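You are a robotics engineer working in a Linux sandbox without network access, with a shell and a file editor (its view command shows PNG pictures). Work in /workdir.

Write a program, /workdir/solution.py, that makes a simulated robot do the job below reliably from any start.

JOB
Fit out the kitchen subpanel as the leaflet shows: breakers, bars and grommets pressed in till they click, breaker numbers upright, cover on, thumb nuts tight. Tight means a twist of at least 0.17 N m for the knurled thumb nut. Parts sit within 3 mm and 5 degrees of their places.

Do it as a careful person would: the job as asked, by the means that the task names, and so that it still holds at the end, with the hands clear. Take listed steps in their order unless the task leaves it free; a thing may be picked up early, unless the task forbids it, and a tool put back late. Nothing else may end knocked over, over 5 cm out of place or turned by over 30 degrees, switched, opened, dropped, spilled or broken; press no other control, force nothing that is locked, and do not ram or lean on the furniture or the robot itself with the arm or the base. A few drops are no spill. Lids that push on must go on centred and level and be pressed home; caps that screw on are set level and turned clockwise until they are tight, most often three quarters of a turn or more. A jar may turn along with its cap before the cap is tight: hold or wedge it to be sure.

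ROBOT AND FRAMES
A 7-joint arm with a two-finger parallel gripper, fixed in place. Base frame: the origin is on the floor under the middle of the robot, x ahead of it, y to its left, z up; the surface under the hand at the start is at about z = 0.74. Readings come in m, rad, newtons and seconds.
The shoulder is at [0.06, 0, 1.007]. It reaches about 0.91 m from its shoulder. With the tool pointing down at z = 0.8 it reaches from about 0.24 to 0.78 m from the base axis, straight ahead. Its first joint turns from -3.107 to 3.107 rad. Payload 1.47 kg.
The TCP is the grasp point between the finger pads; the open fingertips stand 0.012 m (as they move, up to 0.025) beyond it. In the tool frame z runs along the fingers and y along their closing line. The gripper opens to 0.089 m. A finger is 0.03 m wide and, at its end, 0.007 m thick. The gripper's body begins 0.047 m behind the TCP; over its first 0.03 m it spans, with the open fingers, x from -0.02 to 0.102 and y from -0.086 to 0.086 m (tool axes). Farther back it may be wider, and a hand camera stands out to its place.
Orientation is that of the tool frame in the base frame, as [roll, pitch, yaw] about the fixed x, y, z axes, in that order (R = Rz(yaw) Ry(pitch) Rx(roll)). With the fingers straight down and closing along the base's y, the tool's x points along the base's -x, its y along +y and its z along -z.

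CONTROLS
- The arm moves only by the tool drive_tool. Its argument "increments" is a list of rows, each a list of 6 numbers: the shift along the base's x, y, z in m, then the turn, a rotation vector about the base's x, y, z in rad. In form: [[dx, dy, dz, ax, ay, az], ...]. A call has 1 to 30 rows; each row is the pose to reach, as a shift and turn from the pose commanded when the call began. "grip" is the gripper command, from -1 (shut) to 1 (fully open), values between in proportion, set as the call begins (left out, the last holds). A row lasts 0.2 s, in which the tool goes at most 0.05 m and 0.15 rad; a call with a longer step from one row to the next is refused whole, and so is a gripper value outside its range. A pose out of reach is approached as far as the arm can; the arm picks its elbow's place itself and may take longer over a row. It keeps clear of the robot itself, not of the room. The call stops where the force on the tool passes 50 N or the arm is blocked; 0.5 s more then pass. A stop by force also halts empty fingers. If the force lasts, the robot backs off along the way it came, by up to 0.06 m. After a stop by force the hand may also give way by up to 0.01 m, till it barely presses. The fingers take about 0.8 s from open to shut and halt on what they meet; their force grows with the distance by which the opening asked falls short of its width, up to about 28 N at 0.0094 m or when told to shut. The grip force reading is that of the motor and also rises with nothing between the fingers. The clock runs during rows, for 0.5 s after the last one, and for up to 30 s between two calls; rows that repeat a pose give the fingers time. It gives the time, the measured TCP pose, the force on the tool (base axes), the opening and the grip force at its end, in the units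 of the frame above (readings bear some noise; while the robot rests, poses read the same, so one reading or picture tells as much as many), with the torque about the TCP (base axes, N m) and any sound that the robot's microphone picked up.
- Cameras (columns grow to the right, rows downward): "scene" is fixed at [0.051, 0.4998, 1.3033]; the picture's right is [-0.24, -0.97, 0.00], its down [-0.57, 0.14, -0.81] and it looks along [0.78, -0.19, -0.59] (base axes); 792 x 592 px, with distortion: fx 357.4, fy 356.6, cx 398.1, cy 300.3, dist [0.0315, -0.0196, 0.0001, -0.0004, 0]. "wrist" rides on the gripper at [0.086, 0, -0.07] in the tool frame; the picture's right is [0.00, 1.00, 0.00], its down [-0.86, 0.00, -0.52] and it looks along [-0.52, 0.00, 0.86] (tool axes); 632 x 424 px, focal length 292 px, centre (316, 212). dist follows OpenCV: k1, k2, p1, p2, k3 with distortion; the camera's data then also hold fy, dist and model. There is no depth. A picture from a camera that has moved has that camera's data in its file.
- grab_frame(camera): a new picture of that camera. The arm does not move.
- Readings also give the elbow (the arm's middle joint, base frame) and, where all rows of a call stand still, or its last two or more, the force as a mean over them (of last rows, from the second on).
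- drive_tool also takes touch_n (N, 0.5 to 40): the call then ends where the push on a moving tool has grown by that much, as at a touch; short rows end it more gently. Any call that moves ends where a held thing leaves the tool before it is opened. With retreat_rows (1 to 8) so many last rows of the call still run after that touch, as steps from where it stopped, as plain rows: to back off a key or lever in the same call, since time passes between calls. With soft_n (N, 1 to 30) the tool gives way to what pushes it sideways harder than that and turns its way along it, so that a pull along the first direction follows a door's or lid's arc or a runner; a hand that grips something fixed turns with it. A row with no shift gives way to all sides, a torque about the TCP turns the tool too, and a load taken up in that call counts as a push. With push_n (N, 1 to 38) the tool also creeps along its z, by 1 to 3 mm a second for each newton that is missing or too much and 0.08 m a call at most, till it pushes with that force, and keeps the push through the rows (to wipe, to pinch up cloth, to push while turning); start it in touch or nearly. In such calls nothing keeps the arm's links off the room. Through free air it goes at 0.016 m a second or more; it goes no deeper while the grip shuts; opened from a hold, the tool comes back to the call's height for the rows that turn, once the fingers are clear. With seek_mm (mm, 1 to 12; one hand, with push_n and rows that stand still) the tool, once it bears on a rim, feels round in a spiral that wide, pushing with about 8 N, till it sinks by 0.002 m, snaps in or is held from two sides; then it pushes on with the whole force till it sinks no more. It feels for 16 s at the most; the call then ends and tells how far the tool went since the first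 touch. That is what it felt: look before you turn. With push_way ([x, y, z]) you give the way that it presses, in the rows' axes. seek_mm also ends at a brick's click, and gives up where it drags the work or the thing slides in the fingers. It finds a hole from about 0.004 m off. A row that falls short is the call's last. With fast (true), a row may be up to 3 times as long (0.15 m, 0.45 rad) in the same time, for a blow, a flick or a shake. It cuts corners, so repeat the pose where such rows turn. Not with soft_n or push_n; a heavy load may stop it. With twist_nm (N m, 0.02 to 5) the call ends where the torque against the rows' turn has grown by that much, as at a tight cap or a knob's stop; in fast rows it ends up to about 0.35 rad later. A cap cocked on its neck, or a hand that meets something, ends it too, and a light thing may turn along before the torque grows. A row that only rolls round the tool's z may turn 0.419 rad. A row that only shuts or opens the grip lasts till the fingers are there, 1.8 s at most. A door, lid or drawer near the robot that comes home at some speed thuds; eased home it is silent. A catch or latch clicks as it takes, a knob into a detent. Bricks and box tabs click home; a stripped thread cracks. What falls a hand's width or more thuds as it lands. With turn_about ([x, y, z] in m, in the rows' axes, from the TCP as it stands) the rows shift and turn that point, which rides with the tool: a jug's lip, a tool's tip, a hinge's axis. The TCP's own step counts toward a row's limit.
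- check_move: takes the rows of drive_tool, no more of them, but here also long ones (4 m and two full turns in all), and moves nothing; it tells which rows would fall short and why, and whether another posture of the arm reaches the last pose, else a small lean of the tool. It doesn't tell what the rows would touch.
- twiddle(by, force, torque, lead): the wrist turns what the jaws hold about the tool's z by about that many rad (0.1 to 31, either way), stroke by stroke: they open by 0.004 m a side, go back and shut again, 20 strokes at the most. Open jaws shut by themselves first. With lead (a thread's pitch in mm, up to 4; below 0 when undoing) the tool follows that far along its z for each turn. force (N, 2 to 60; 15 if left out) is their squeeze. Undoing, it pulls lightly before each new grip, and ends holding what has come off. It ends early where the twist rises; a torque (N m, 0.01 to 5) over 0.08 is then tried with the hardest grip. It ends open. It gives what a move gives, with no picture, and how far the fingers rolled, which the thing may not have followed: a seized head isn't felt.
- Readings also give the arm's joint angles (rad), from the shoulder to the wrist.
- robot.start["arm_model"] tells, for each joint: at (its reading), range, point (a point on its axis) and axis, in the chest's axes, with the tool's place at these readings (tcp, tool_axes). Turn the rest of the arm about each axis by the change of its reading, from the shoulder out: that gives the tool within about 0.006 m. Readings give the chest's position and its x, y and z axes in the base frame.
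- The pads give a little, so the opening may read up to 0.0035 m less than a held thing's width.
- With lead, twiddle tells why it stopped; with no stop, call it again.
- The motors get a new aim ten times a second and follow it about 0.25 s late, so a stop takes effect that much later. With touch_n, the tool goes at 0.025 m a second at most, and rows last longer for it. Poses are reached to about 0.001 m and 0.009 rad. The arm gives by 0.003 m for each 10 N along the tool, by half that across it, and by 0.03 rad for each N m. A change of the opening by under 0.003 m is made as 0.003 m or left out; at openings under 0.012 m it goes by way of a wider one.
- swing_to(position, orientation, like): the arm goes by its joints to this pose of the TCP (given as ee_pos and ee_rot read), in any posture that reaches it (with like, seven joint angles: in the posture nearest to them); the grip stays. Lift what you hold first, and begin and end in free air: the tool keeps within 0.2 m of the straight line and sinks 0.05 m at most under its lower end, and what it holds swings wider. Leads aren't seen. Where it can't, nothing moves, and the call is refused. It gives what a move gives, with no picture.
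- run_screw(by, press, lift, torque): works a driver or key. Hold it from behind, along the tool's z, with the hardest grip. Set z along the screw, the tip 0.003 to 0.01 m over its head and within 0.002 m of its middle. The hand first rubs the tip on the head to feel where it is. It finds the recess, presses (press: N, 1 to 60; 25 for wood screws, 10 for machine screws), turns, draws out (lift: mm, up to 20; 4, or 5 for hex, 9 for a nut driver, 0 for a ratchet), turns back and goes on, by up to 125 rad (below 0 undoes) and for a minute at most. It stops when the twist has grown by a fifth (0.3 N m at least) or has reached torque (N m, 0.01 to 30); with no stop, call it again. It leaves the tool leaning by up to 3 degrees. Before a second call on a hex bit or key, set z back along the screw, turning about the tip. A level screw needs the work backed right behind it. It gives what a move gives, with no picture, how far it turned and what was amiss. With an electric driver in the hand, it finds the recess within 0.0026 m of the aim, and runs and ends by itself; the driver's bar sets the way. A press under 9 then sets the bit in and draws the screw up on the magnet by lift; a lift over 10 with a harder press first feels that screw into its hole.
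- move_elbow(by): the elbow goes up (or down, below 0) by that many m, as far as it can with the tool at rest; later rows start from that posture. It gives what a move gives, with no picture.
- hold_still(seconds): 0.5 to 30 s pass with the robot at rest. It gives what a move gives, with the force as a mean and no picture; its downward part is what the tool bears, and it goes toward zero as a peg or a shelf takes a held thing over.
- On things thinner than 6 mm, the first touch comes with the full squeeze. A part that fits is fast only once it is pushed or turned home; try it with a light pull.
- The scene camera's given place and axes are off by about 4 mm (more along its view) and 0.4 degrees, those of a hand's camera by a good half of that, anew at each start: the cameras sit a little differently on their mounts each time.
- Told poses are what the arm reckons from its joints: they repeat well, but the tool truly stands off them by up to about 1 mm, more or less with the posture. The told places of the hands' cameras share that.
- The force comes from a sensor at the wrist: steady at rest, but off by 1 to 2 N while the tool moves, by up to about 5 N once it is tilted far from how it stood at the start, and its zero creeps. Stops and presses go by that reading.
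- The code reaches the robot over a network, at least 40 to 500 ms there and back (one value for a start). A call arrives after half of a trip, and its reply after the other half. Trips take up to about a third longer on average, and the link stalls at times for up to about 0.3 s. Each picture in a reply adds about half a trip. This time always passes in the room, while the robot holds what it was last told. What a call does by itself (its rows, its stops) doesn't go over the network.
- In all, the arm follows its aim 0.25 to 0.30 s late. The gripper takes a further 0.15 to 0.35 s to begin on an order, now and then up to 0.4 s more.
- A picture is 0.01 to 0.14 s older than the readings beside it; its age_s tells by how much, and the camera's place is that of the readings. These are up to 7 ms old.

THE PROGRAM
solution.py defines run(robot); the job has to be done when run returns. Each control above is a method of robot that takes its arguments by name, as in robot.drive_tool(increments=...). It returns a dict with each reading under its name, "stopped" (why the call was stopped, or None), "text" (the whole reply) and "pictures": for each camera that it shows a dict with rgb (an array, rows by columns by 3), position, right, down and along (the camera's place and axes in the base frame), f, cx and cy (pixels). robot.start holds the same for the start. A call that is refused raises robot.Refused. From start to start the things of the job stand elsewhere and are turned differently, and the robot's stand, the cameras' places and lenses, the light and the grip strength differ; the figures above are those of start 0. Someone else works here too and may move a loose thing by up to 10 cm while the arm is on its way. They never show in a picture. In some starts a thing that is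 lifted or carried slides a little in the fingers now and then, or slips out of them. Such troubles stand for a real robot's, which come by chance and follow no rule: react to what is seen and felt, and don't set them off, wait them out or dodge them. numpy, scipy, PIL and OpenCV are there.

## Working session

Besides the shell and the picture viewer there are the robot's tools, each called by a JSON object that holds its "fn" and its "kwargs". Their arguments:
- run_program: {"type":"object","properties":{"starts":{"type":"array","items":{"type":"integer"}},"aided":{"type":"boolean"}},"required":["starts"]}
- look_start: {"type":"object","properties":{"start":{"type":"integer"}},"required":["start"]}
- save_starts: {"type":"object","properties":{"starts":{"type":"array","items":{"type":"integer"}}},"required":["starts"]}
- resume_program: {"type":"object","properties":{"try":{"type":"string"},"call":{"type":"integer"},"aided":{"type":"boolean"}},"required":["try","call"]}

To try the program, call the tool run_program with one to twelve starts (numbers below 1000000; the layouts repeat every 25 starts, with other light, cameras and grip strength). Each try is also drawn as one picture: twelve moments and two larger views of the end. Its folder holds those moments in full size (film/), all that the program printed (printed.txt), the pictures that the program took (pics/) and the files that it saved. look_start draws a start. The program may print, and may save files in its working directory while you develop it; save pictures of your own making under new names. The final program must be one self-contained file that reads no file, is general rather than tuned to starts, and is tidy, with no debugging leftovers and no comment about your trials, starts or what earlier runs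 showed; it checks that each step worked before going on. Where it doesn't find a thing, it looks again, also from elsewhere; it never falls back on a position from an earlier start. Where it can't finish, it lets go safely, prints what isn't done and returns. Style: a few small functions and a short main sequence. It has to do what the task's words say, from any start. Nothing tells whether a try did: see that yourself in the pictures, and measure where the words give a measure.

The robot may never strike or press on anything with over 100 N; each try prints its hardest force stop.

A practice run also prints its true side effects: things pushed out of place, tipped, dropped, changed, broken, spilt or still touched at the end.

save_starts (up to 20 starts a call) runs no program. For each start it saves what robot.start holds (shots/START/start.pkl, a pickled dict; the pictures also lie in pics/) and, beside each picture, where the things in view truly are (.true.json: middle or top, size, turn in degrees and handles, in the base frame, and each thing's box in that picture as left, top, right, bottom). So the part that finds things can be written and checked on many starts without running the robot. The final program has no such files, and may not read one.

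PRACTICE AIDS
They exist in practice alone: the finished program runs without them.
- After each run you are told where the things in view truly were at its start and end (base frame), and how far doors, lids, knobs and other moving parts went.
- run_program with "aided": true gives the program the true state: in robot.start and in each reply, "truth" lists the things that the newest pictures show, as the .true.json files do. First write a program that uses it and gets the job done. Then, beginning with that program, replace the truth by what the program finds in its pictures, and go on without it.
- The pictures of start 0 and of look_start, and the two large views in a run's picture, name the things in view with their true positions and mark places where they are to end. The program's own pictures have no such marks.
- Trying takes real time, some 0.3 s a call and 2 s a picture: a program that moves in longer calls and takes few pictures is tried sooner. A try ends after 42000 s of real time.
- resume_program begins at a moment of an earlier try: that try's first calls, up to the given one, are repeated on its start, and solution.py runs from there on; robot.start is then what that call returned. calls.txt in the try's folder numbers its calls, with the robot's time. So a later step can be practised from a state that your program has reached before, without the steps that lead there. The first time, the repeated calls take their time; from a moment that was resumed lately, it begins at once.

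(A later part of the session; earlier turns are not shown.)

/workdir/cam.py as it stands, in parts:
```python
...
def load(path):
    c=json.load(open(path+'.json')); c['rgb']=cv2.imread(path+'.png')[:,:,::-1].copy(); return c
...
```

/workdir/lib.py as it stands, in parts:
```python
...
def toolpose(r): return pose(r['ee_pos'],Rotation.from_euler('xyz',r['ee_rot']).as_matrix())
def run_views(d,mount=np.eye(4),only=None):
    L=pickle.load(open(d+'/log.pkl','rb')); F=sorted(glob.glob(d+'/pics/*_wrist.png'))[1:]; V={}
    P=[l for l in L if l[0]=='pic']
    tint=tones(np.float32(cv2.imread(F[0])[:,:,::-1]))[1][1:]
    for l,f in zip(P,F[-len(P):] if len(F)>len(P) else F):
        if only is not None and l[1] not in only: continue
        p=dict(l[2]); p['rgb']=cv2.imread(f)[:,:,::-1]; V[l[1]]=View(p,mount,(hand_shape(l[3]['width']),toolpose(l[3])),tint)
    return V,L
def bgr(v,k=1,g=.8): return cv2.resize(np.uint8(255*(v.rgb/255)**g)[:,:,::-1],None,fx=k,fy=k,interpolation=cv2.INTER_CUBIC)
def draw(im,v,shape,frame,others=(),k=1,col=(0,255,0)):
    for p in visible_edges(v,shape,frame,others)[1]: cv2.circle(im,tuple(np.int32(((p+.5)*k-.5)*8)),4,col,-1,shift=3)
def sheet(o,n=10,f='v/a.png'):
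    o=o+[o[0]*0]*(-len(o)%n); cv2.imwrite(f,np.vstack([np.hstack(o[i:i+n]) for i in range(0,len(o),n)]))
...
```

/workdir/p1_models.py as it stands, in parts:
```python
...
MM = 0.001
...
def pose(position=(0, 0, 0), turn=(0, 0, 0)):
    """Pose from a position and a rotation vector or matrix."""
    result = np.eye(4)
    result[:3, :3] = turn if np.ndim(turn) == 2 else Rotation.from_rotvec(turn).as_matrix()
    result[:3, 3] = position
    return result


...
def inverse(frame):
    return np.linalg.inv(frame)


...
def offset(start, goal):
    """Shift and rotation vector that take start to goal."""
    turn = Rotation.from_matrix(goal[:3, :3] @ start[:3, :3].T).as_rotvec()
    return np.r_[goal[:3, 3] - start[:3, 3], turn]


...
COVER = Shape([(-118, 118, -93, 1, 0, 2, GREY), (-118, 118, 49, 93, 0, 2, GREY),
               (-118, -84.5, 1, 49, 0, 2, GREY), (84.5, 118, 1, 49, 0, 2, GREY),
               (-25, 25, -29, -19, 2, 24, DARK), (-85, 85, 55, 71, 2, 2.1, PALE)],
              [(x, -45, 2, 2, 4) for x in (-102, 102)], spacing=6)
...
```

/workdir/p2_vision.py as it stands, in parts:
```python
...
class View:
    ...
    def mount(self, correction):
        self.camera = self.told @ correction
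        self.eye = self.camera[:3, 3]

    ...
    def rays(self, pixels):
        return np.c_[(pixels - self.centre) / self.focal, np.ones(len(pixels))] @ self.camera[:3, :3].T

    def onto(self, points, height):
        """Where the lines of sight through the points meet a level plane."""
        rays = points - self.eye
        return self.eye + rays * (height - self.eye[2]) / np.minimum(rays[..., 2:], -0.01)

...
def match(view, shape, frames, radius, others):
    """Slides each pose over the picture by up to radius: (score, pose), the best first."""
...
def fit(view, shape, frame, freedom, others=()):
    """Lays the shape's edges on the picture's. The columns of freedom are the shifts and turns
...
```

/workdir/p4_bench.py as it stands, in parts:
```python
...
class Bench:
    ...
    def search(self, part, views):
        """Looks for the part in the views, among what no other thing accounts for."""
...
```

View /workdir/runs/011_start1/film.png

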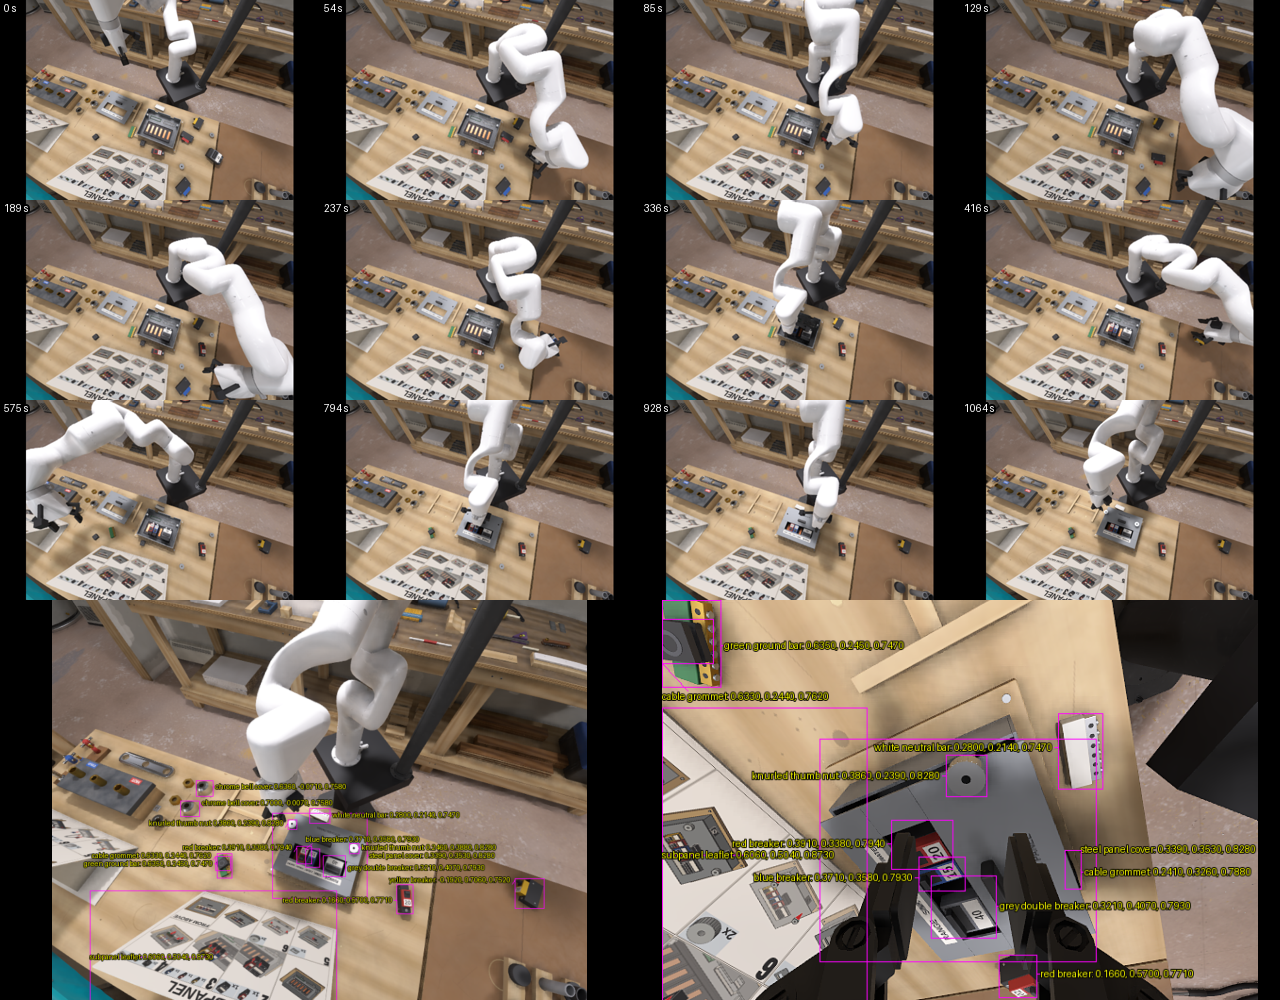

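```bash
cd /workdir && ls -l --time-style=full-iso runs/011_start1 | cut -c30-; ls -l --time-style=full-iso runs/011_start1/pics | sed -n '2p;20p;$p' | cut -c30-
cat > lg.py <<'E'
import sys,re,glob
d=glob.glob('runs/'+sys.argv[1])[0]; a,b=int(sys.argv[2]),int(sys.argv[3]); brief=len(sys.argv)>4; n=0
for l in open(d+'/log.txt'):
    m=re.match(r'(\d+) ',l)
    if m: n=int(m.group(1))
    if not a<=n<=b or '[recognise' in l or '[route' in l: continue
    if brief and m and not re.search('stopped in|REFUSED|sound|click|thud|twiddle',l): continue
    l=re.sub(r"'increments': |'like': \[[^]]*\]|drive_tool |\['mean force: [^']*'\]|'mean force: [^']*',? ?",'',l.rstrip())
    l=l.replace('([0.0, 0.0, 0.0, 0.0, 0.0, 0.0], 1)','').replace('the force on the tool changed by as much as was asked','TOUCH').replace('; the commanded pose is now the measured one','')
    l=re.sub(r"(\d\.\d{4})\d+",r"\1",l); l=re.sub(r"; the commanded pose (now lies|is)[^\[]*",' ',l); l=l.replace(', ',',').replace('swing_to {}','sw')
    if brief: l=re.sub(r' M \[[^]]*\]','',l)
    print(l[:420])
E
python3 lg.py 011_start1 87 330 b; grep -h -m3 -o "stopped in.*" runs/011_start1/log.txt | cut -c1-400
```

```text
127 1970-01-01 00:00:00.000000000 +0000 calls.txt
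096 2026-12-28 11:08:58.363165533 +0000 film
513 1970-01-01 00:00:00.000000000 +0000 film.png
174 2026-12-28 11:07:38.907162182 +0000 log.pkl
885 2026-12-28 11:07:38.904502845 +0000 log.txt
288 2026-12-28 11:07:38.852332748 +0000 pics
883 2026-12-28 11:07:38.903162182 +0000 printed.txt
792 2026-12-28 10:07:35.396625177 +0000 solution.py
76 1970-01-01 00:00:00.000000000 +0000 000_scene.json
02 1970-01-01 00:00:00.000000000 +0000 025_wrist.json
60 1970-01-01 00:00:00.000000000 +0000 559_wrist.png
   [sight 0.4s] ('left red breaker',([-250.2,23.0,11.3],[0.1,-15.5,-90.0]))
MOVE left red breaker 45 1.6 False
96 {([0.5,-0.2,-85.0,-2.0,-2.9,2.9],11),'touch_n': 3} t 184.5 [0.15,0.5797,0.8033] F [0.6,-0.7,0.5] w 0.0449 27.6  stopped in row 11: TOUCH ["stopped in row 11: TOUCH 
   [sight 0.3s] ('blue breaker',([-206.6,228.8,11.4],[0.1,-29.7,-90.0]))
MOVE blue breaker 53 1.5 False
110 {([0.5,-0.2,-84.9,-0.2,-3.5,-4.1],11),'touch_n': 3} t 209.6 [0.0145,0.6303,0.7685] F [0.2,0.7,0.6] w 0.0528 27.3  stopped in row 10: TOUCH ["stopped in row 10: TOUCH 
   [sight 0.7s] ('blue breaker',([-417.6,-6.4,11.5],[0.1,44.1,-89.9]))
MOVE blue breaker 45 1.7 False
126 {([0.1,-0.0,-83.9,2.5,1.6,0.6],11),'touch_n': 3} t 237.3 [-0.0142,0.5988,0.8034] F [-0.6,0.9,0.4] w 0.0449 27.6  stopped in row 11: TOUCH ["stopped in row 11: TOUCH 
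   [sight 0.3s] ('blue breaker',([-440.3,-88.5,-0.5],[45.0,-0.1,0.0]))
MOVE blue breaker 45 0.4 True
   [gauge 0.0s] 0.67
panel off [ 0.3  0.1 -0.3  0.2 -0.1 -0.5] grip off [-0.  -0.9  0.1  4.4 12.6  5.7]
left 0.0004
err [-0.   0.4  0.1 -0.1  0.8 -3.2]
145 {([0.0,-0.4,-14.1,0.1,-0.8,3.2],14),'touch_n': 4} t 267.7 [0.3697,0.3576,0.8274] F [1.1,-0.4,0.5] w 0.0449 27.4  stopped in row 13: TOUCH ["stopped in row 13: TOUCH 
left 0.0006
146 {([0.0,0.0,0.0,0.0,0.0,0.0],3),'push_n': 38,'seek_mm': 3} t 285.3 [0.37,0.3586,0.8253] F [0.4,-1.0,0.7] w 0.0449 28.1  stopped in row 3: it sank and bears again,or is held from two sides ['the tool went since the first touch: [0.0001,0.0007,-0.0018]','heard: snap','stopped in row 3: it sank and bears again,or is held from two sides']
err [  1.    0.5  -1.4 -30.    0.7   9.8]
   [sight 0.5s] ('right red breaker',([-40.6,136.9,-0.4],[-81.1,-0.1,0.1]))
MOVE right red breaker 24 1.6 False
160 {([-0.3,0.2,-83.9,0.0,-0.4,-0.2],11),'touch_n': 3} t 308.5 [0.618,0.2592,0.8053] F [0.5,0.1,0.3] w 0.0245 27.5  stopped in row 11: TOUCH ["stopped in row 11: TOUCH 
   [sight 0.4s] ('right red breaker',([259.8,129.8,-0.6],[-135.2,-0.1,0.1]))
MOVE right red breaker 45 0.4 True
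   [gauge 0.0s] 0.69
panel off [ 0.4  0.  -0.3  0.2 -0.1 -0.1] grip off [ 0.8 -0.2  1.4 -1.2 14.1  4.2]
left 0.0002
err [ 0.   0.5 -0.3  7.7  3.5 -7.2]
175 {([-0.0,-0.5,-13.7,-7.7,-3.5,7.2],14),'touch_n': 4} t 335.9 [0.3903,0.3378,0.8283] F [0.2,-0.3,0.6] w 0.0449 27.6  stopped in row 14: TOUCH ["stopped in row 14: TOUCH 
left 0.0002
err [ -0.6  -2.2   0.2  13.6 -14.7  18.6]
   [sight 0.4s] ('yellow breaker',([-253.2,-116.3,11.5],[179.9,14.8,90.0]))
MOVE yellow breaker 75 2.4 False
191 sw REFUSED it found no way there; nothing moved
TROUBLE swing refused: it found no way there; nothing moved
192 {,'grip': 0.9797} t 376.2 [-0.0889,0.5233,0.936] F [-0.1,-0.1,-0.1] w 0.0883 0.0   ['heard: thud']
TROUBLE it is not where it was
   [search 1.2s] ('yellow breaker',([-401.5,-153.0,12.0],[0.1,-19.9,-90.0]))
   [sight 0.8s] ('yellow breaker',([-400.3,-152.7,11.8],[0.1,-20.0,-90.0]))
MOVE yellow breaker 75 1.6 False
217 sw REFUSED it found no way there; nothing moved
TROUBLE swing refused: it found no way there; nothing moved
218 {,'grip': 0.9797} t 411.4 [-0.0944,0.6046,0.9006] F [0.2,-0.4,0.0] w 0.0883 0.1   ['heard: thud']
TROUBLE it is not where it was
   [search 1.9s] ('yellow breaker',([-500.9,-142.4,12.0],[-0.4,-78.5,90.5]))
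   [sight 0.4s] ('yellow breaker',([-500.5,-143.1,11.7],[-0.5,-78.5,90.5]))
MOVE yellow breaker 45 1.7 False
244 sw REFUSED it found no way there; nothing moved
TROUBLE swing refused: it found no way there; nothing moved
245 {,'grip': 0.3056} t 450.3 [-0.0772,0.6657,0.9814] F [0.1,-0.2,-0.1] w 0.0583 0.0   ['heard: thud']
   [search 4.1s] ('white bar',None)
TROUBLE it was not found
   [search 4.2s] ('white bar',None)
TROUBLE it was not found
   [search 3.5s] ('white bar',None)
TROUBLE it was not found
   [search 3.3s] ('white bar',None)
TROUBLE it was not found
   [search 3.3s] ('white bar',None)
TROUBLE it was not found
   [sight 0.3s] ('green bar',([175.6,85.7,6.5],[-89.9,5.0,-89.9]))
MOVE green bar 70 1.7 False
306 {([-0.2,-0.1,-83.4,-1.6,5.0,2.0],11),'touch_n': 3} t 550.3 [0.6372,0.2447,0.762] F [-0.1,-0.2,0.8] w 0.0701 28.0  stopped in row 11: TOUCH ["stopped in row 11: TOUCH 
TROUBLE it is not where it was
   [search 0.4s] ('green bar',([291.0,141.3,7.0],[-89.9,44.5,-89.8]))
TROUBLE it is not where it was
stopped in row 14: the force on the tool changed by as much as was asked; the commanded pose now lies on the row's line, as far along as the tool got ["stopped in row 14: the force on the tool changed by as much as was asked; the commanded pose now lies on the row's line, as far along as the tool got"]
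stopped in row 3: it sank and bears again, or is held from two sides; the commanded pose is now the measured one ['mean force: [-0.77, -1.45, 6.86]', 'the tool went since the first touch: [-0.0003, -0.001, -0.0015]', 'heard: snap', 'stopped in row 3: it sank and bears again, or is held from two sides; the commanded pose is now the measured one']
stopped in row 11: the force on the tool changed by as much as was asked; the commanded pose now lies on the row's line, as far along as the tool got ["stopped in row 11: the force on the tool changed by as much as was asked; the commanded pose now lies on the row's line, as far along as the tool got"]
```

```bash
cd /workdir && python3 - <<'E'
s=open('lg.py').read()
s=s.replace("    if brief: l=","    l=re.sub(r'\\[\"stopped in row \\d+: TOUCH $','',l); l=re.sub(r\",?'stopped in row[^']*'\",'',l)\n    if brief: l=")
open('lg.py','w').write(s)
E
python3 lg.py 011_start1 174 179; python3 lg.py 011_start1 188 191;  grep -E "^(190|191|216|217|243|244) " runs/011_start1/log.txt | cut -c1-150; python3 lg.py 011_start1 330 430 b
```

```text
174 pic
175 {([-0.0,-0.5,-13.7,-7.7,-3.5,7.2],14),'touch_n': 4} t 335.9 [0.3903,0.3378,0.8283] F [0.2,-0.3,0.6] M [-0.04,-0.03,0.02] w 0.0449 27.6  stopped in row 14: TOUCH 
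left 0.0002
176 {([0.0,0.0,0.0,0.0,0.0,0.0],3),'push_n': 38,'seek_mm': 3} t 353.1 [0.3893,0.3359,0.8283] F [3.2,5.9,4.4] M [0.3,-0.15,-0.05] w 0.0449 27.4   ['the tool went since the first touch: [-0.0013,-0.0023,0.0001]']
err [ -0.6  -2.2   0.2  13.6 -14.7  18.6]
177 pic
178 {,'grip': 0.3033} t 354.9 [0.3893,0.3361,0.8284] F [0.2,-0.1,0.1] M [0.01,0.01,0.01] w 0.0583 0.0   
179 {([0.0,0.0,80.0,0.0,0.0,0.0],4)} t 356.4 [0.386,0.3309,0.9025] F [0.1,-0.2,-0.2] M [0.03,-0.01,0.01] w 0.0583 0.0
188 {([0.0,0.0,90.0,0.0,0.0,0.0],4)} t 371.6 [0.0928,0.4261,0.8541] F [-0.1,0.6,-1.1] M [-0.09,-0.06,0.02] w 0.0751 28.0
189 sw t 373.2 [-0.0311,0.4948,0.968] F [-0.1,0.6,-1.2] M [-0.07,-0.07,0.03] w 0.0751 27.9 0.04
190 sw t 374.9 [-0.0888,0.5234,0.936] F [-0.1,-0.1,-0.9] M [0.03,-0.02,0.02] w 0.0751 27.4 0.08
191 sw REFUSED it found no way there; nothing moved
TROUBLE swing refused: it found no way there; nothing moved
190 swing_to {'like': [1.82, 0.31, 0.03, 1.73, 0.02, 1.15, 1.86]} t 374.9 [-0.0888, 0.5234, 0.936] F [-0.1, -0.1, -0.9] M [0.03, -0.02, 0.02] w 0.0751
191 swing_to {'like': [2.05, 0.98, 0.0, 1.11, -0.82, 1.62, 2.26]} REFUSED it found no way there; nothing moved
216 swing_to {'like': [1.86, 1.05, 0.04, 0.61, -0.16, 1.81, 0.01]} t 410.1 [-0.0942, 0.6046, 0.9] F [0.4, -0.5, -1.3] M [0.08, 0.05, 0.02] w 0.0751 28
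217 swing_to {'like': [2.01, 0.97, 0.01, 0.88, -0.59, 1.58, 1.56]} REFUSED it found no way there; nothing moved
243 swing_to {'like': [1.76, 0.91, 0.04, 0.64, -0.02, 1.59, 1.34]} t 449.0 [-0.0774, 0.6664, 0.9819] F [-0.2, -0.1, -0.9] M [0.03, -0.08, 0.02] w 0.04
244 swing_to {'like': [1.96, 0.92, 0.02, 0.7, -0.52, 1.69, 1.83]} REFUSED it found no way there; nothing moved
   [search 0.3s] ('green bar',([290.8,140.9,6.9],[-89.9,44.7,-89.8]))
TROUBLE it is not where it was
   [search 0.4s] ('green bar',([290.9,141.0,7.0],[-89.9,44.3,-89.8]))
TROUBLE it is not where it was
   [sight 0.3s] ('left grommet',([367.0,206.4,7.9],[-89.8,66.7,-89.7]))
MOVE left grommet 30 2.3 False
372 {([0.1,0.3,-83.4,5.3,-0.7,3.4],11),'touch_n': 3} t 643.0 [0.6971,0.2002,0.7684] F [0.6,-0.6,0.3] w 0.03 27.4  stopped in row 11: TOUCH 
   [sight 0.3s] ('left grommet',([380.5,150.0,0.0],[104.8,-0.1,0.1]))
MOVE left grommet 16 0.4 True
   [gauge 0.0s] 0.44
panel off [ 0.3 -0.2 -0.2  0.2  0.6  0.6] grip off [-0.7 -0.5  2.  -0.1  6.1 -1.3]
left -0.0004
err [-0.1 -0.1  0.9  2.7 -0.7  5.7]
390 {([0.1,0.1,-34.9,-2.7,0.7,-5.7],25),'touch_n': 4} t 675.1 [0.2405,0.3275,0.8146] F [0.5,-0.2,0.3] w 0.0168 28.1  stopped in row 24: TOUCH 
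left 0.0013
391 {([0.0,0.0,0.0,0.0,0.0,0.0],3),'push_n': 38,'seek_mm': 3} t 677.8 [0.2401,0.3273,0.8133] F [0.3,-0.4,0.2] w 0.0168 28.0  stopped in row 3: it sank and bears again,or is held from two sides ['the tool went since the first touch: [-0.0005,-0.0003,-0.001]','heard: snap']
err [ 0.2  0.2  0.1 -7.4 -3.4 -0.3]
   [sight 0.4s] ('right grommet',([80.0,124.6,8.1],[-89.9,8.5,-89.9]))
MOVE right grommet 35 3.8 False
407 {([0.3,-0.8,-84.5,2.5,-3.3,-2.8],11),'touch_n': 3} t 702.1 [0.6354,0.245,0.785] F [0.3,-0.3,0.5] w 0.0276 28.3  stopped in row 2: TOUCH 
TROUBLE it is not where it was
   [search 1.7s] ('right grommet',([289.6,119.4,8.2],[-89.9,-30.8,-90.0]))
TROUBLE it is not where it was
```

```bash
cd /workdir && python3 lg.py 011_start1 431 510 | grep -v "^[0-9]* sw"
```

```text
431 pic
433 pic
435 pic
437 pic
   [search 1.3s] ('right grommet',([289.5,119.4,8.2],[-89.9,-30.9,-90.0]))
439 {,'grip': 1.0} t 743.1 [0.6277,0.2447,0.8486] F [0.4,-0.3,0.1] M [0.06,0.03,0.0] w 0.0888 0.0   
440 pic
   [sight 0.4s] ('right grommet',([288.8,114.7,8.5],[-89.9,-31.7,-90.0]))
MOVE right grommet 28 0.7 False
441 {([-3.7,-3.4,0.1,1.1,2.5,-11.5],1),'grip': -0.0786} t 745.5 [0.6238,0.2403,0.8485] F [0.5,0.1,0.0] M [0.0,0.05,0.01] w 0.0413 0.1
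442 {([0.2,1.0,-79.8,0.4,0.2,0.5],2),'touch_n': 6} t 749.4 [0.6245,0.2415,0.7777] F [0.7,-0.2,0.8] M [0.0,0.01,0.02] w 0.0413 0.8  stopped in row 2: TOUCH 
TROUBLE something is in the way of the fingers
443 {,'grip': 0.2202} t 750.6 [0.6244,0.2415,0.7776] F [0.4,0.0,0.2] M [0.01,0.04,0.01] w 0.0545 0.0   
444 {([0.0,0.0,40.0,0.0,0.0,0.0],2)} t 751.7 [0.6239,0.2417,0.818] F [0.3,-0.2,-0.1] M [0.04,0.02,0.0] w 0.0545 0.1
446 {,'grip': 1.0} t 754.7 [0.6238,0.2416,0.8488] F [0.0,-0.4,0.0] M [0.07,-0.02,0.01] w 0.0888 0.1   
447 pic
TROUBLE it is not where it was
448 {,'grip': 1.0} t 756.1 [0.6238,0.2416,0.8488] F [0.2,-0.2,0.1] M [0.04,0.0,0.01] w 0.0888 0.1   
449 {([0.0,0.0,40.0,0.0,0.0,0.0],2)} t 757.3 [0.624,0.2412,0.8897] F [0.3,-0.2,0.1] M [0.04,0.02,0.0] w 0.0888 0.1
451 {,'grip': 1.0} t 760.0 [0.539,0.0622,0.8642] F [0.3,0.0,0.1] M [0.02,0.01,0.01] w 0.0888 0.1   
452 pic
   [sight 0.2s] ('cover',([349.7,-40.1,12.3],[-2.7,-0.1,0.0]))
MOVE cover 10 1.7 True
453 {([4.0,-3.1,-0.1,-2.4,-1.2,14.0],1),'grip': -0.4831} t 761.6 [0.5432,0.0589,0.8638] F [0.3,-0.2,0.0] M [0.04,0.01,0.0] w 0.0233 0.1
454 {([-0.2,0.2,-79.7,0.6,2.9,5.0],2),'touch_n': 6} t 765.5 [0.543,0.0593,0.784] F [0.5,-0.2,0.3] M [0.05,0.03,0.01] w 0.0233 0.1
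455 {,'grip': -1.0} t 767.3 [0.5428,0.0592,0.7839] F [-0.2,-0.9,0.1] M [-0.14,-0.03,-0.03] w 0.0132 27.7   
456 {([0.0,0.0,90.0,0.0,0.0,0.0],4)} t 768.7 [0.5425,0.0596,0.8737] F [0.6,-0.1,-3.6] M [-0.02,0.09,0.01] w 0.0127 27.7
458 pic
   [gauge 0.0s] 0.46
panel off [ 0.8 -0.5 -0.4 -0.3 -0.1  1. ] grip off [-0.7 -2.  -1.  -1.3 28.  -8.6]
459 {([0.2,-1.7,-55.5,15.0,17.1,-8.2],2),'touch_n': 4} t 773.5 [0.3241,0.3314,0.8574] F [0.5,-0.3,-3.4] M [-0.02,0.07,0.01] w 0.0127 28.1
left -0.0006
460 {([-0.4,1.1,0.7,8.7,6.3,0.8],1)} t 774.3 [0.3247,0.333,0.8587] F [0.5,0.0,-3.5] M [-0.05,0.07,0.01] w 0.0127 27.3
err [ 1.   0.5  0.6  4.2  2.  -0.8]
461 pic
462 {([-1.0,-0.5,-28.6,-4.2,-2.0,0.8],25),'touch_n': 4} t 777.1 [0.3238,0.3328,0.8499] F [0.5,-0.4,-2.2] M [0.05,0.18,0.02] w 0.0127 28.2  stopped in row 11: TOUCH 
left 0.0178
463 {([0.0,0.0,0.0,0.0,0.0,0.0],3),'push_n': 10,'seek_mm': 3} t 794.3 [0.3257,0.3305,0.8483] F [2.2,0.0,4.9] M [-0.06,0.14,-0.03] w 0.0132 27.7   ['the tool went since the first touch: [0.0014,-0.0025,-0.0014]']
err [ 2.  -2.  16.2  2.6  5.  21.2]
464 pic
465 {,'grip': -0.4831} t 796.5 [0.3251,0.3301,0.8485] F [0.4,-0.3,0.1] M [0.06,0.03,0.01] w 0.0228 0.0   
466 {([0.0,0.0,80.0,0.0,0.0,0.0],4)} t 797.9 [0.3236,0.3297,0.9256] F [0.2,-0.6,-0.2] M [0.08,0.0,-0.01] w 0.0228 0.0
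467 pic
469 {,'grip': 1.0} t 802.0 [0.3156,0.5976,0.8492] F [0.4,-0.2,0.1] M [0.04,0.03,0.01] w 0.0888 0.2   
470 pic
   [sight 0.1s] ('left nut',([-193.9,156.0,0.1],[45.0,-0.1,0.1]))
MOVE left nut 25 0.4 True
471 {([-0.4,0.7,0.5,0.9,-1.3,-1.2],1),'grip': -0.1460} t 803.5 [0.315,0.5986,0.8503] F [0.3,-0.3,0.1] M [0.05,0.02,0.01] w 0.0377 0.0
472 {([0.2,-0.3,-80.6,-1.9,-0.6,-1.2],3),'touch_n': 6} t 807.4 [0.3155,0.5977,0.7696] F [0.4,-0.2,0.1] M [0.04,0.04,0.01] w 0.0377 0.0
473 {,'grip': -1.0} t 808.8 [0.3155,0.5977,0.7697] F [0.3,-0.2,0.3] M [0.02,0.01,0.01] w 0.0259 28.0   
474 {([0.0,0.0,90.0,0.0,0.0,0.0],4)} t 810.4 [0.3153,0.5981,0.8593] F [0.3,-0.3,-0.3] M [0.06,0.0,0.0] w 0.0259 27.9
476 pic
   [gauge 0.0s] 0.67
panel off [ 1.2  0.3  0.1 -0.1  0.  -0. ] grip off [ -1.6   1.5  -0.6 -28.8 -16.9  -5.8]
477 {([1.0,-1.8,-63.3,34.1,-12.4,-2.1],2),'touch_n': 4} t 817.2 [0.239,0.3898,0.8499] F [0.5,-0.1,0.1] M [0.05,0.06,0.02] w 0.0259 28.0
left 3.6496e-05
478 {([0.0,-0.5,-0.0,-4.5,5.6,-3.9],1)} t 818.0 [0.2389,0.3886,0.8499] F [0.5,-0.3,0.2] M [0.02,0.05,0.01] w 0.0259 27.2
err [-0.1 -0.7  0.  -3.6 -1.3  1.9]
479 pic
480 {([0.1,0.7,-19.0,3.6,1.3,-1.9],19),'touch_n': 4} t 819.5 [0.2392,0.3891,0.8498] F [0.2,-0.6,0.5] M [0.04,0.01,0.01] w 0.0252 28.1  stopped in row 4: TOUCH 
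left 0.0169
481 {([0.0,0.0,0.0,0.0,0.0,0.0],3),'push_n': 5,'seek_mm': 3} t 836.8 [0.2365,0.3912,0.8496] F [-0.8,-1.6,5.0] M [0.0,0.03,0.01] w 0.0247 28.2   ['the tool went since the first touch: [-0.0026,0.0018,0.0]']
err [ -2.5   1.9  16.7  -1.2   0.1 -15. ]
482 twiddle {'by': 12.0,'force': 20,'torque': 0.22,'lead': 1.0} t 878.1 [0.2424,0.3893,0.8534] F [0.2,-0.1,0.0] M [0.03,0.01,0.01] w 0.0384 0.1   ['fingers rolled: 12.008','strokes: 5']
err [    3.4     0.     20.5    28.4    95.9 -2580.5]
483 twiddle {'by': 12.0,'force': 20,'torque': 0.22,'lead': 1.0} t 927.8 [0.2442,0.3871,0.8575] F [0.3,-0.1,0.1] M [0.02,0.01,0.01] w 0.0384 0.1   ['fingers rolled: 12.008','strokes: 5']
err [    5.2    -2.2    24.6    23.6    78.3 -2017.9]
484 pic
485 {,'grip': -0.1460} t 928.8 [0.2442,0.3871,0.8575] F [0.4,-0.1,0.1] M [0.04,0.02,0.01] w 0.0384 0.0   
486 {([0.0,0.0,80.0,0.0,0.0,0.0],4)} t 930.2 [0.2435,0.3861,0.9372] F [0.3,-0.1,-0.1] M [0.03,0.02,0.0] w 0.0384 0.0
487 pic
489 {,'grip': 1.0} t 934.2 [0.0557,0.527,0.8491] F [0.5,-0.1,-0.1] M [0.03,0.05,0.01] w 0.0888 0.1   
490 pic
   [sight 0.1s] ('right nut',([-327.0,-78.4,0.1],[45.0,-0.1,0.1]))
MOVE right nut 25 0.4 True
491 {([-0.4,-0.2,0.1,0.4,-0.1,1.4],1),'grip': -0.1460} t 935.9 [0.0557,0.527,0.8491] F [0.5,-0.1,0.0] M [0.02,0.04,0.0] w 0.0377 0.1
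492 {([-0.4,-0.2,-79.9,0.4,-0.1,1.4],2),'touch_n': 6} t 939.7 [0.055,0.5266,0.7695] F [0.5,-0.3,0.4] M [0.06,0.04,0.01] w 0.0377 0.0
493 {,'grip': -1.0} t 941.1 [0.055,0.5265,0.7694] F [0.3,-0.3,0.3] M [0.05,0.02,0.01] w 0.0269 28.2   
494 {([0.0,0.0,90.0,0.0,0.0,0.0],4)} t 942.5 [0.0548,0.5264,0.8589] F [0.5,0.1,-0.4] M [0.01,0.04,-0.01] w 0.0269 27.8
496 pic
   [gauge 0.0s] 0.61
panel off [ 0.3  0.   0.  -0.1 -0.1 -1.1] grip off [ -2.4   0.6  -1.1 -25.3 -42.9  -1.4]
497 {([-1.5,-2.2,-64.1,34.0,-35.8,-4.3],2),'touch_n': 4} t 949.3 [0.3808,0.245,0.8498] F [0.5,0.1,1.7] M [0.03,0.01,0.01] w 0.0269 27.7
left 0.0003
498 {([0.2,-0.2,-0.3,0.2,-3.1,3.7],1)} t 950.1 [0.3805,0.2446,0.8498] F [0.7,1.1,2.7] M [0.06,0.03,0.01] w 0.0269 27.8
err [-0.5 -0.2  0.3  0.6  1.1  4.3]
499 pic
500 {([0.5,0.2,-19.3,-0.6,-1.1,-4.3],19),'touch_n': 4} t 951.5 [0.3801,0.2442,0.8497] F [0.0,-0.3,1.1] M [0.01,0.03,0.01] w 0.0269 27.8  stopped in row 3: TOUCH 
left 0.0172
501 {([0.0,0.0,0.0,0.0,0.0,0.0],3),'push_n': 5,'seek_mm': 3} t 968.7 [0.3823,0.2426,0.8488] F [1.9,0.3,5.2] M [0.11,0.03,-0.01] w 0.0269 27.9   ['the tool went since the first touch: [0.0017,-0.0021,-0.001]']
err [ 1.3 -2.2 16.3 -0.2 -9.6 19.8]
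502 twiddle {'by': 12.0,'force': 20,'torque': 0.22,'lead': 1.0} t 1010.3 [0.3854,0.2391,0.8528] F [0.4,-0.3,0.1] M [0.07,0.04,0.0] w 0.0403 0.1   ['fingers rolled: 12.008','strokes: 5']
err [    4.4    -5.7    20.3   109.7    87.  -2571.6]
503 twiddle {'by': 12.0,'force': 20,'torque': 0.22,'lead': 1.0} t 1061.3 [0.3844,0.2382,0.8569] F [0.4,-0.4,0.1] M [0.08,0.04,0.0] w 0.0391 0.1   ['fingers rolled: 12.008','strokes: 5']
err [    3.4    -6.6    24.4    78.1    59.8 -2000.4]
504 pic
505 {,'grip': -0.1460} t 1062.3 [0.3843,0.2382,0.8569] F [0.3,-0.5,0.0] M [0.09,0.01,0.0] w 0.0391 0.0   
506 {([0.0,0.0,80.0,0.0,0.0,0.0],4)} t 1063.7 [0.3842,0.2375,0.937] F [0.5,-0.3,0.2] M [0.07,0.04,0.0] w 0.0391 0.0
507 pic
```

```bash
cd /workdir && ls runs/011_start1/film; cat > sv.py <<'E'
from lib import *
o=[]
for a in sys.argv[1:]:
    d,i=a.split(':'); ids=[int(k) for k in i.split(',')]; V,L=run_views(glob.glob(f'runs/{d}')[0],only=ids)
    for k in ids:
        im=bgr(V[k],g=.7); cv2.putText(im,str(k),(5,20),0,.6,(0,255,0),2); o.append(im)
sheet(o,3)
E
python3 sv.py 011_start1:26,29,143,452,458,461,464,467,476; grep -n "pic$" runs/011_start1/log.txt | awk -F'[: ]' '{printf "%s ",$2}'
```

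```text
00_0s.png
01_54s.png
02_85s.png
03_129s.png
04_189s.png
05_237s.png
06_336s.png
07_416s.png
08_575s.png
09_794s.png
10_928s.png
11_1064s.png
3 5 7 9 11 13 15 20 26 29 32 35 38 44 52 60 64 66 68 70 75 81 87 95 103 109 117 125 133 141 144 147 150 153 159 165 171 174 177 180 184 196 200 202 204 206 211 222 227 229 231 233 238 248 250 252 254 258 260 262 264 268 270 272 274 278 280 282 284 288 290 292 294 299 305 313 317 319 323 325 328 332 334 338 340 343 347 349 353 355 358 363 371 379 386 389 392 395 400 406 414 418 420 422 424 427 431 433 435 437 440 447 452 458 461 464 467 470 476 479 484 487 490 496 499 504 507 Traceback (most recent call last):
  File "/workdir/sv.py", line 6, in <module>
    im=bgr(V[k],g=.7); cv2.putText(im,str(k),(5,20),0,.6,(0,255,0),2); o.append(im)
           ~^^^
KeyError: 143
```

```bash
cd /workdir && python3 sv.py 011_start1:26,29,144,452,458,461,464,467,476
```

```text
(no output)
```

View /workdir/v/a.png

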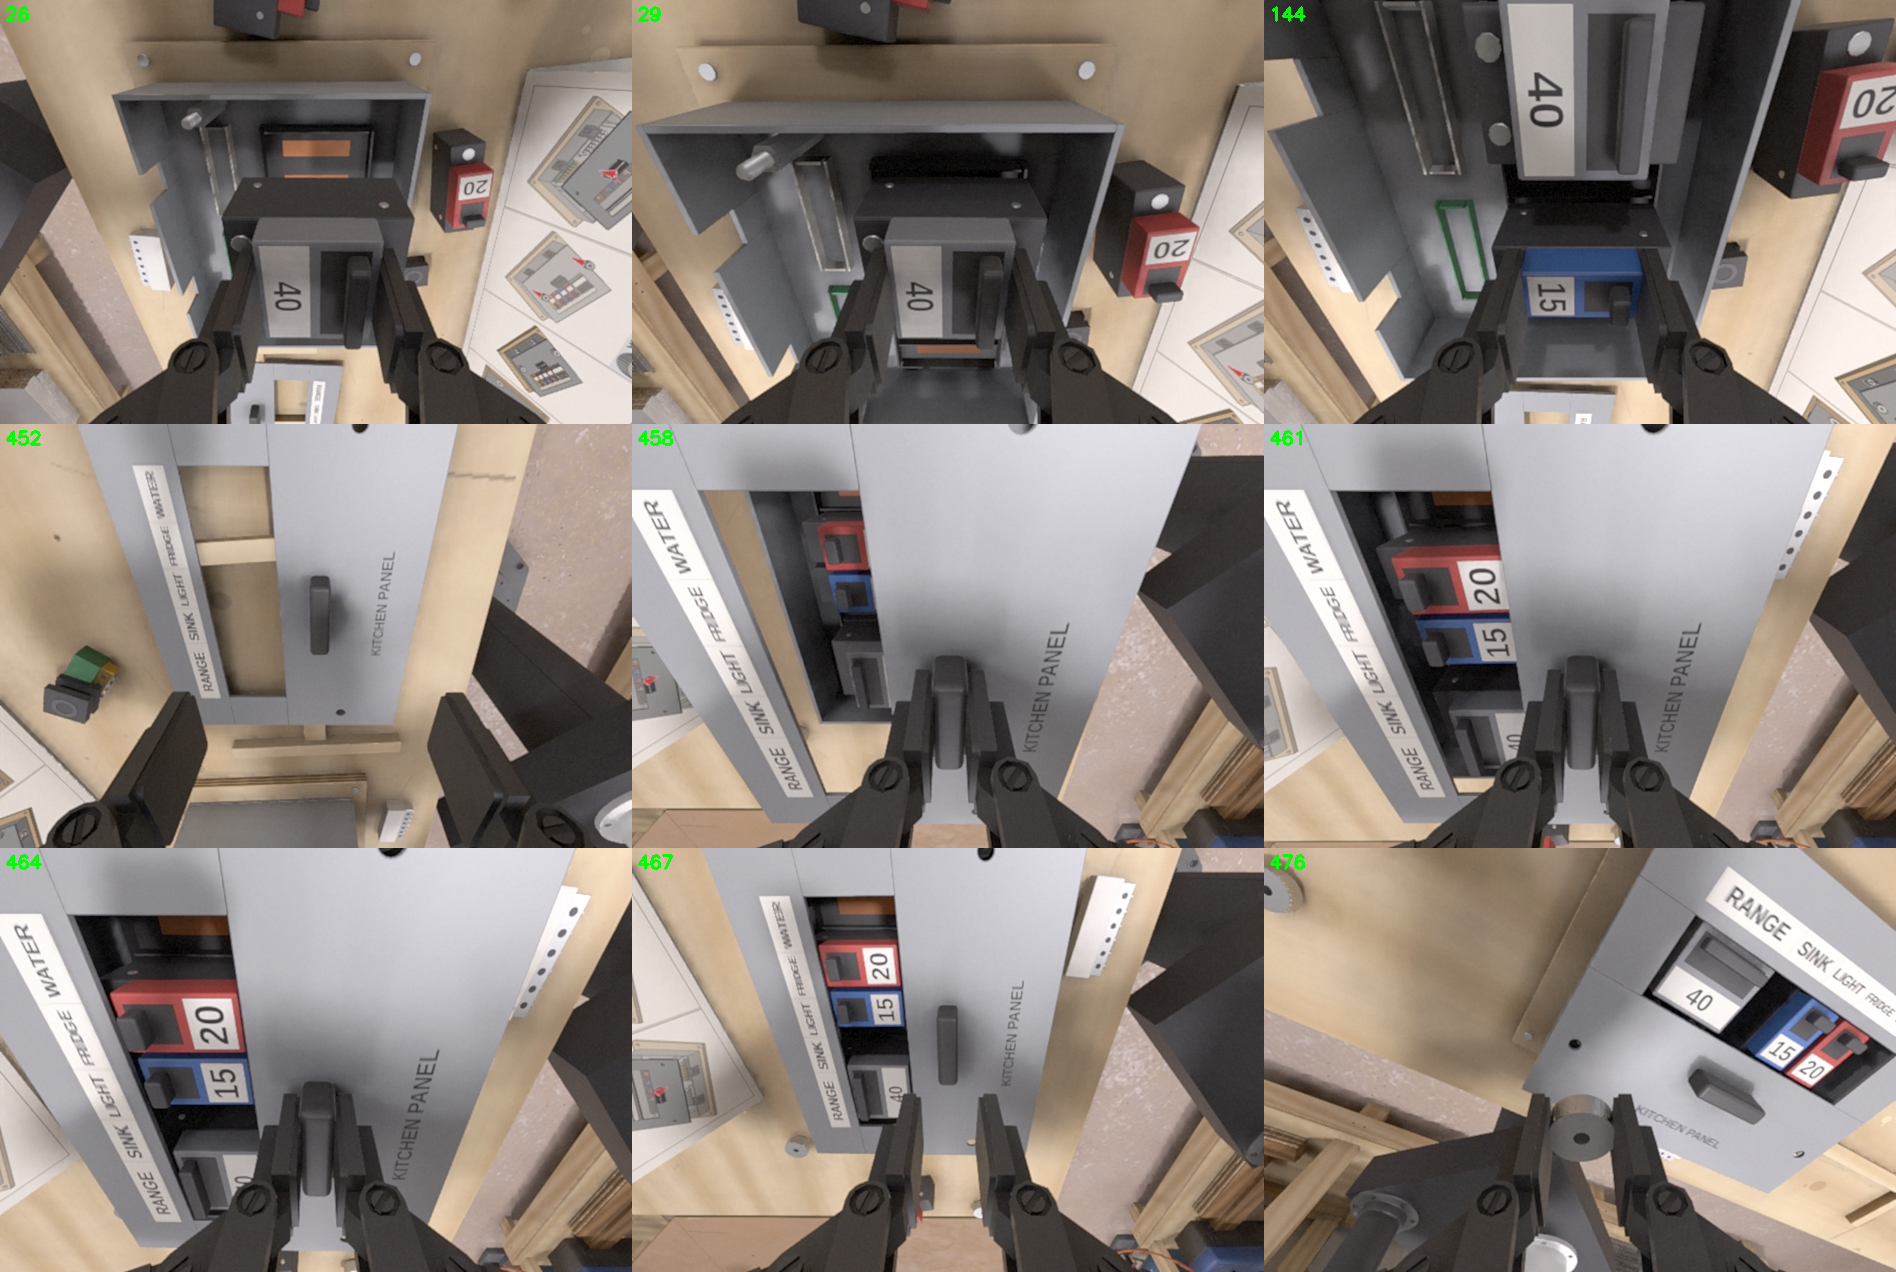

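View /workdir/runs/011_start1/film/07_416s.png

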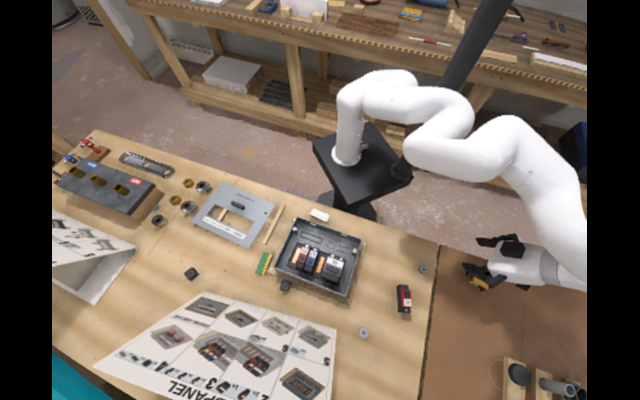

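```bash
cd /workdir && cat > t9.py <<'E'
from lib import *
V,L=run_views('runs/011_start1',only=[452,458,461,464,467,476,496]); _,panel,mount,leaf,frames=[l for l in L if l[0]=='state'][0]
for v in V.values(): v.mount(mount)
v=V[476]
for px in ((121,367),(85,360),(157,372)): print(v.onto(v.eye+v.rays(np.array([px],float)),.74))
P={l[1]:l for l in L if l[0]=='pic'}
o=[]
for k in (452,458,467):
    v=V[k]; tool=toolpose(P[k][3]); t=[x for x in P[k][4] if 'panel cover' in x['name']][0]; print(t['centre'],t['yaw'],t['tilt'])
    f=pose(t['centre'],Z*np.radians(t['yaw']))@pose(-12*MM*Z)
    for it in range(3): sc,f=fit(v,COVER,f,np.diag([2e-3,2e-3,2e-3,.01,.01,.01]))
    print(k,sc,(f[:3,3]*1e3).round(1),Rotation.from_matrix(f[:3,:3]).as_euler('zxy',degrees=True).round(2),'tool in cover',((inverse(f)@tool)[:3,3]*1e3).round(1))
    im=bgr(v,2,.7); draw(im,v,COVER,f,k=2); o.append(im)
sheet(o[:2],2)
print(offset(np.eye(4),mount)*1e3)
E
python3 t9.py; ls runs/011_start1/pics | tail -5; grep -n -i -E "mast|pole|stand" start0/pics/*.json | head -3; python3 -c "
import pickle; s=pickle.load(open('shots/1/start.pkl','rb')); print(s['pictures']['scene']['position'], [k for k in s])
for k in range(25): s=pickle.load(open(f'shots/{k}/start.pkl','rb')); print(k,[round(x,2) for x in s['pictures']['scene']['position']],end=' ')"
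```

```text
[[-0.11510378  0.15745952  0.74      ]]
[[-0.15380086  0.18525539  0.74      ]]
[[-0.0720562  0.1330119  0.74     ]]
[0.557, 0.078, 0.763] -49.0 2
452 0.5539050926339192 [556.7  79.  752.9] [-48.64  -0.95  -2.49] tool in cover [  5.5 -22.  111.7]
[0.339, 0.356, 0.892] -45.0 2
458 0.552252910373698 [338.8 357.5 882.3] [-45.25  -1.46  -1.65] tool in cover [  7.  -27.1  31.1]
[0.339, 0.353, 0.828] -44.0 1
467 0.5846075352528102 [338.1 353.9 818.5] [-44.29  -0.15  -0.21] tool in cover [  7.  -27.3 107. ]
[-0.6184415  -0.78373754  0.87126959  3.9228059  -0.64502033  0.81617585]
549_wrist.png
555_wrist.json
555_wrist.png
559_wrist.json
559_wrist.png
[0.3998 0.4995 1.4629] ['stopped', 'text', 'clock', 'ee_pos', 'ee_rot', 'force', 'moment', 'width', 'finger_force', 'joint angles', 'elbow', 'chest position', 'chest axes', 'pictures', 'arm_model']
0 [np.float64(0.05), np.float64(0.5), np.float64(1.3)] 1 [np.float64(0.4), np.float64(0.5), np.float64(1.46)] 2 [np.float64(0.22), np.float64(0.5), np.float64(1.45)] 3 [np.float64(0.4), np.float64(0.5), np.float64(1.46)] 4 [np.float64(0.4), np.float64(0.5), np.float64(1.3)] 5 [np.float64(0.05), np.float64(0.65), np.float64(1.46)] 6 [np.float64(0.4), np.float64(0.65), np.float64(1.3)] 7 [np.float64(0.05), np.float64(0.65), np.float64(1.46)] 8 [np.float64(0.05), np.float64(0.5), np.float64(1.3)] 9 [np.float64(0.4), np.float64(0.5), np.float64(1.46)] 10 [np.float64(0.22), np.float64(-0.5), np.float64(1.3)] 11 [np.float64(0.4), np.float64(0.65), np.float64(1.3)] 12 [np.float64(0.4), np.float64(0.5), np.float64(1.46)] 13 [np.float64(0.4), np.float64(-0.65), np.float64(1.3)] 14 [np.float64(0.05), np.float64(0.65), np.float64(1.46)] 15 [np.float64(0.05), np.float64(0.65), np.float64(1.46)] 16 [np.float64(0.4), np.float64(0.65), np.float64(1.46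)] 17 [np.float64(0.05), np.float64(0.5), np.float64(1.46)] 18 [np.float64(0.4), np.float64(0.65), np.float64(1.3)] 19 [np.float64(0.22), np.float64(0.5), np.float64(1.46)] 20 [np.float64(0.05), np.float64(0.65), np.float64(1.46)] 21 [np.float64(0.4), np.float64(0.5), np.float64(1.46)] 22 [np.float64(0.22), np.float64(0.65), np.float64(1.46)] 23 [np.float64(0.22), np.float64(0.5), np.float64(1.46)] 24 [np.float64(0.22), np.float64(0.5), np.float64(1.46)] 
```

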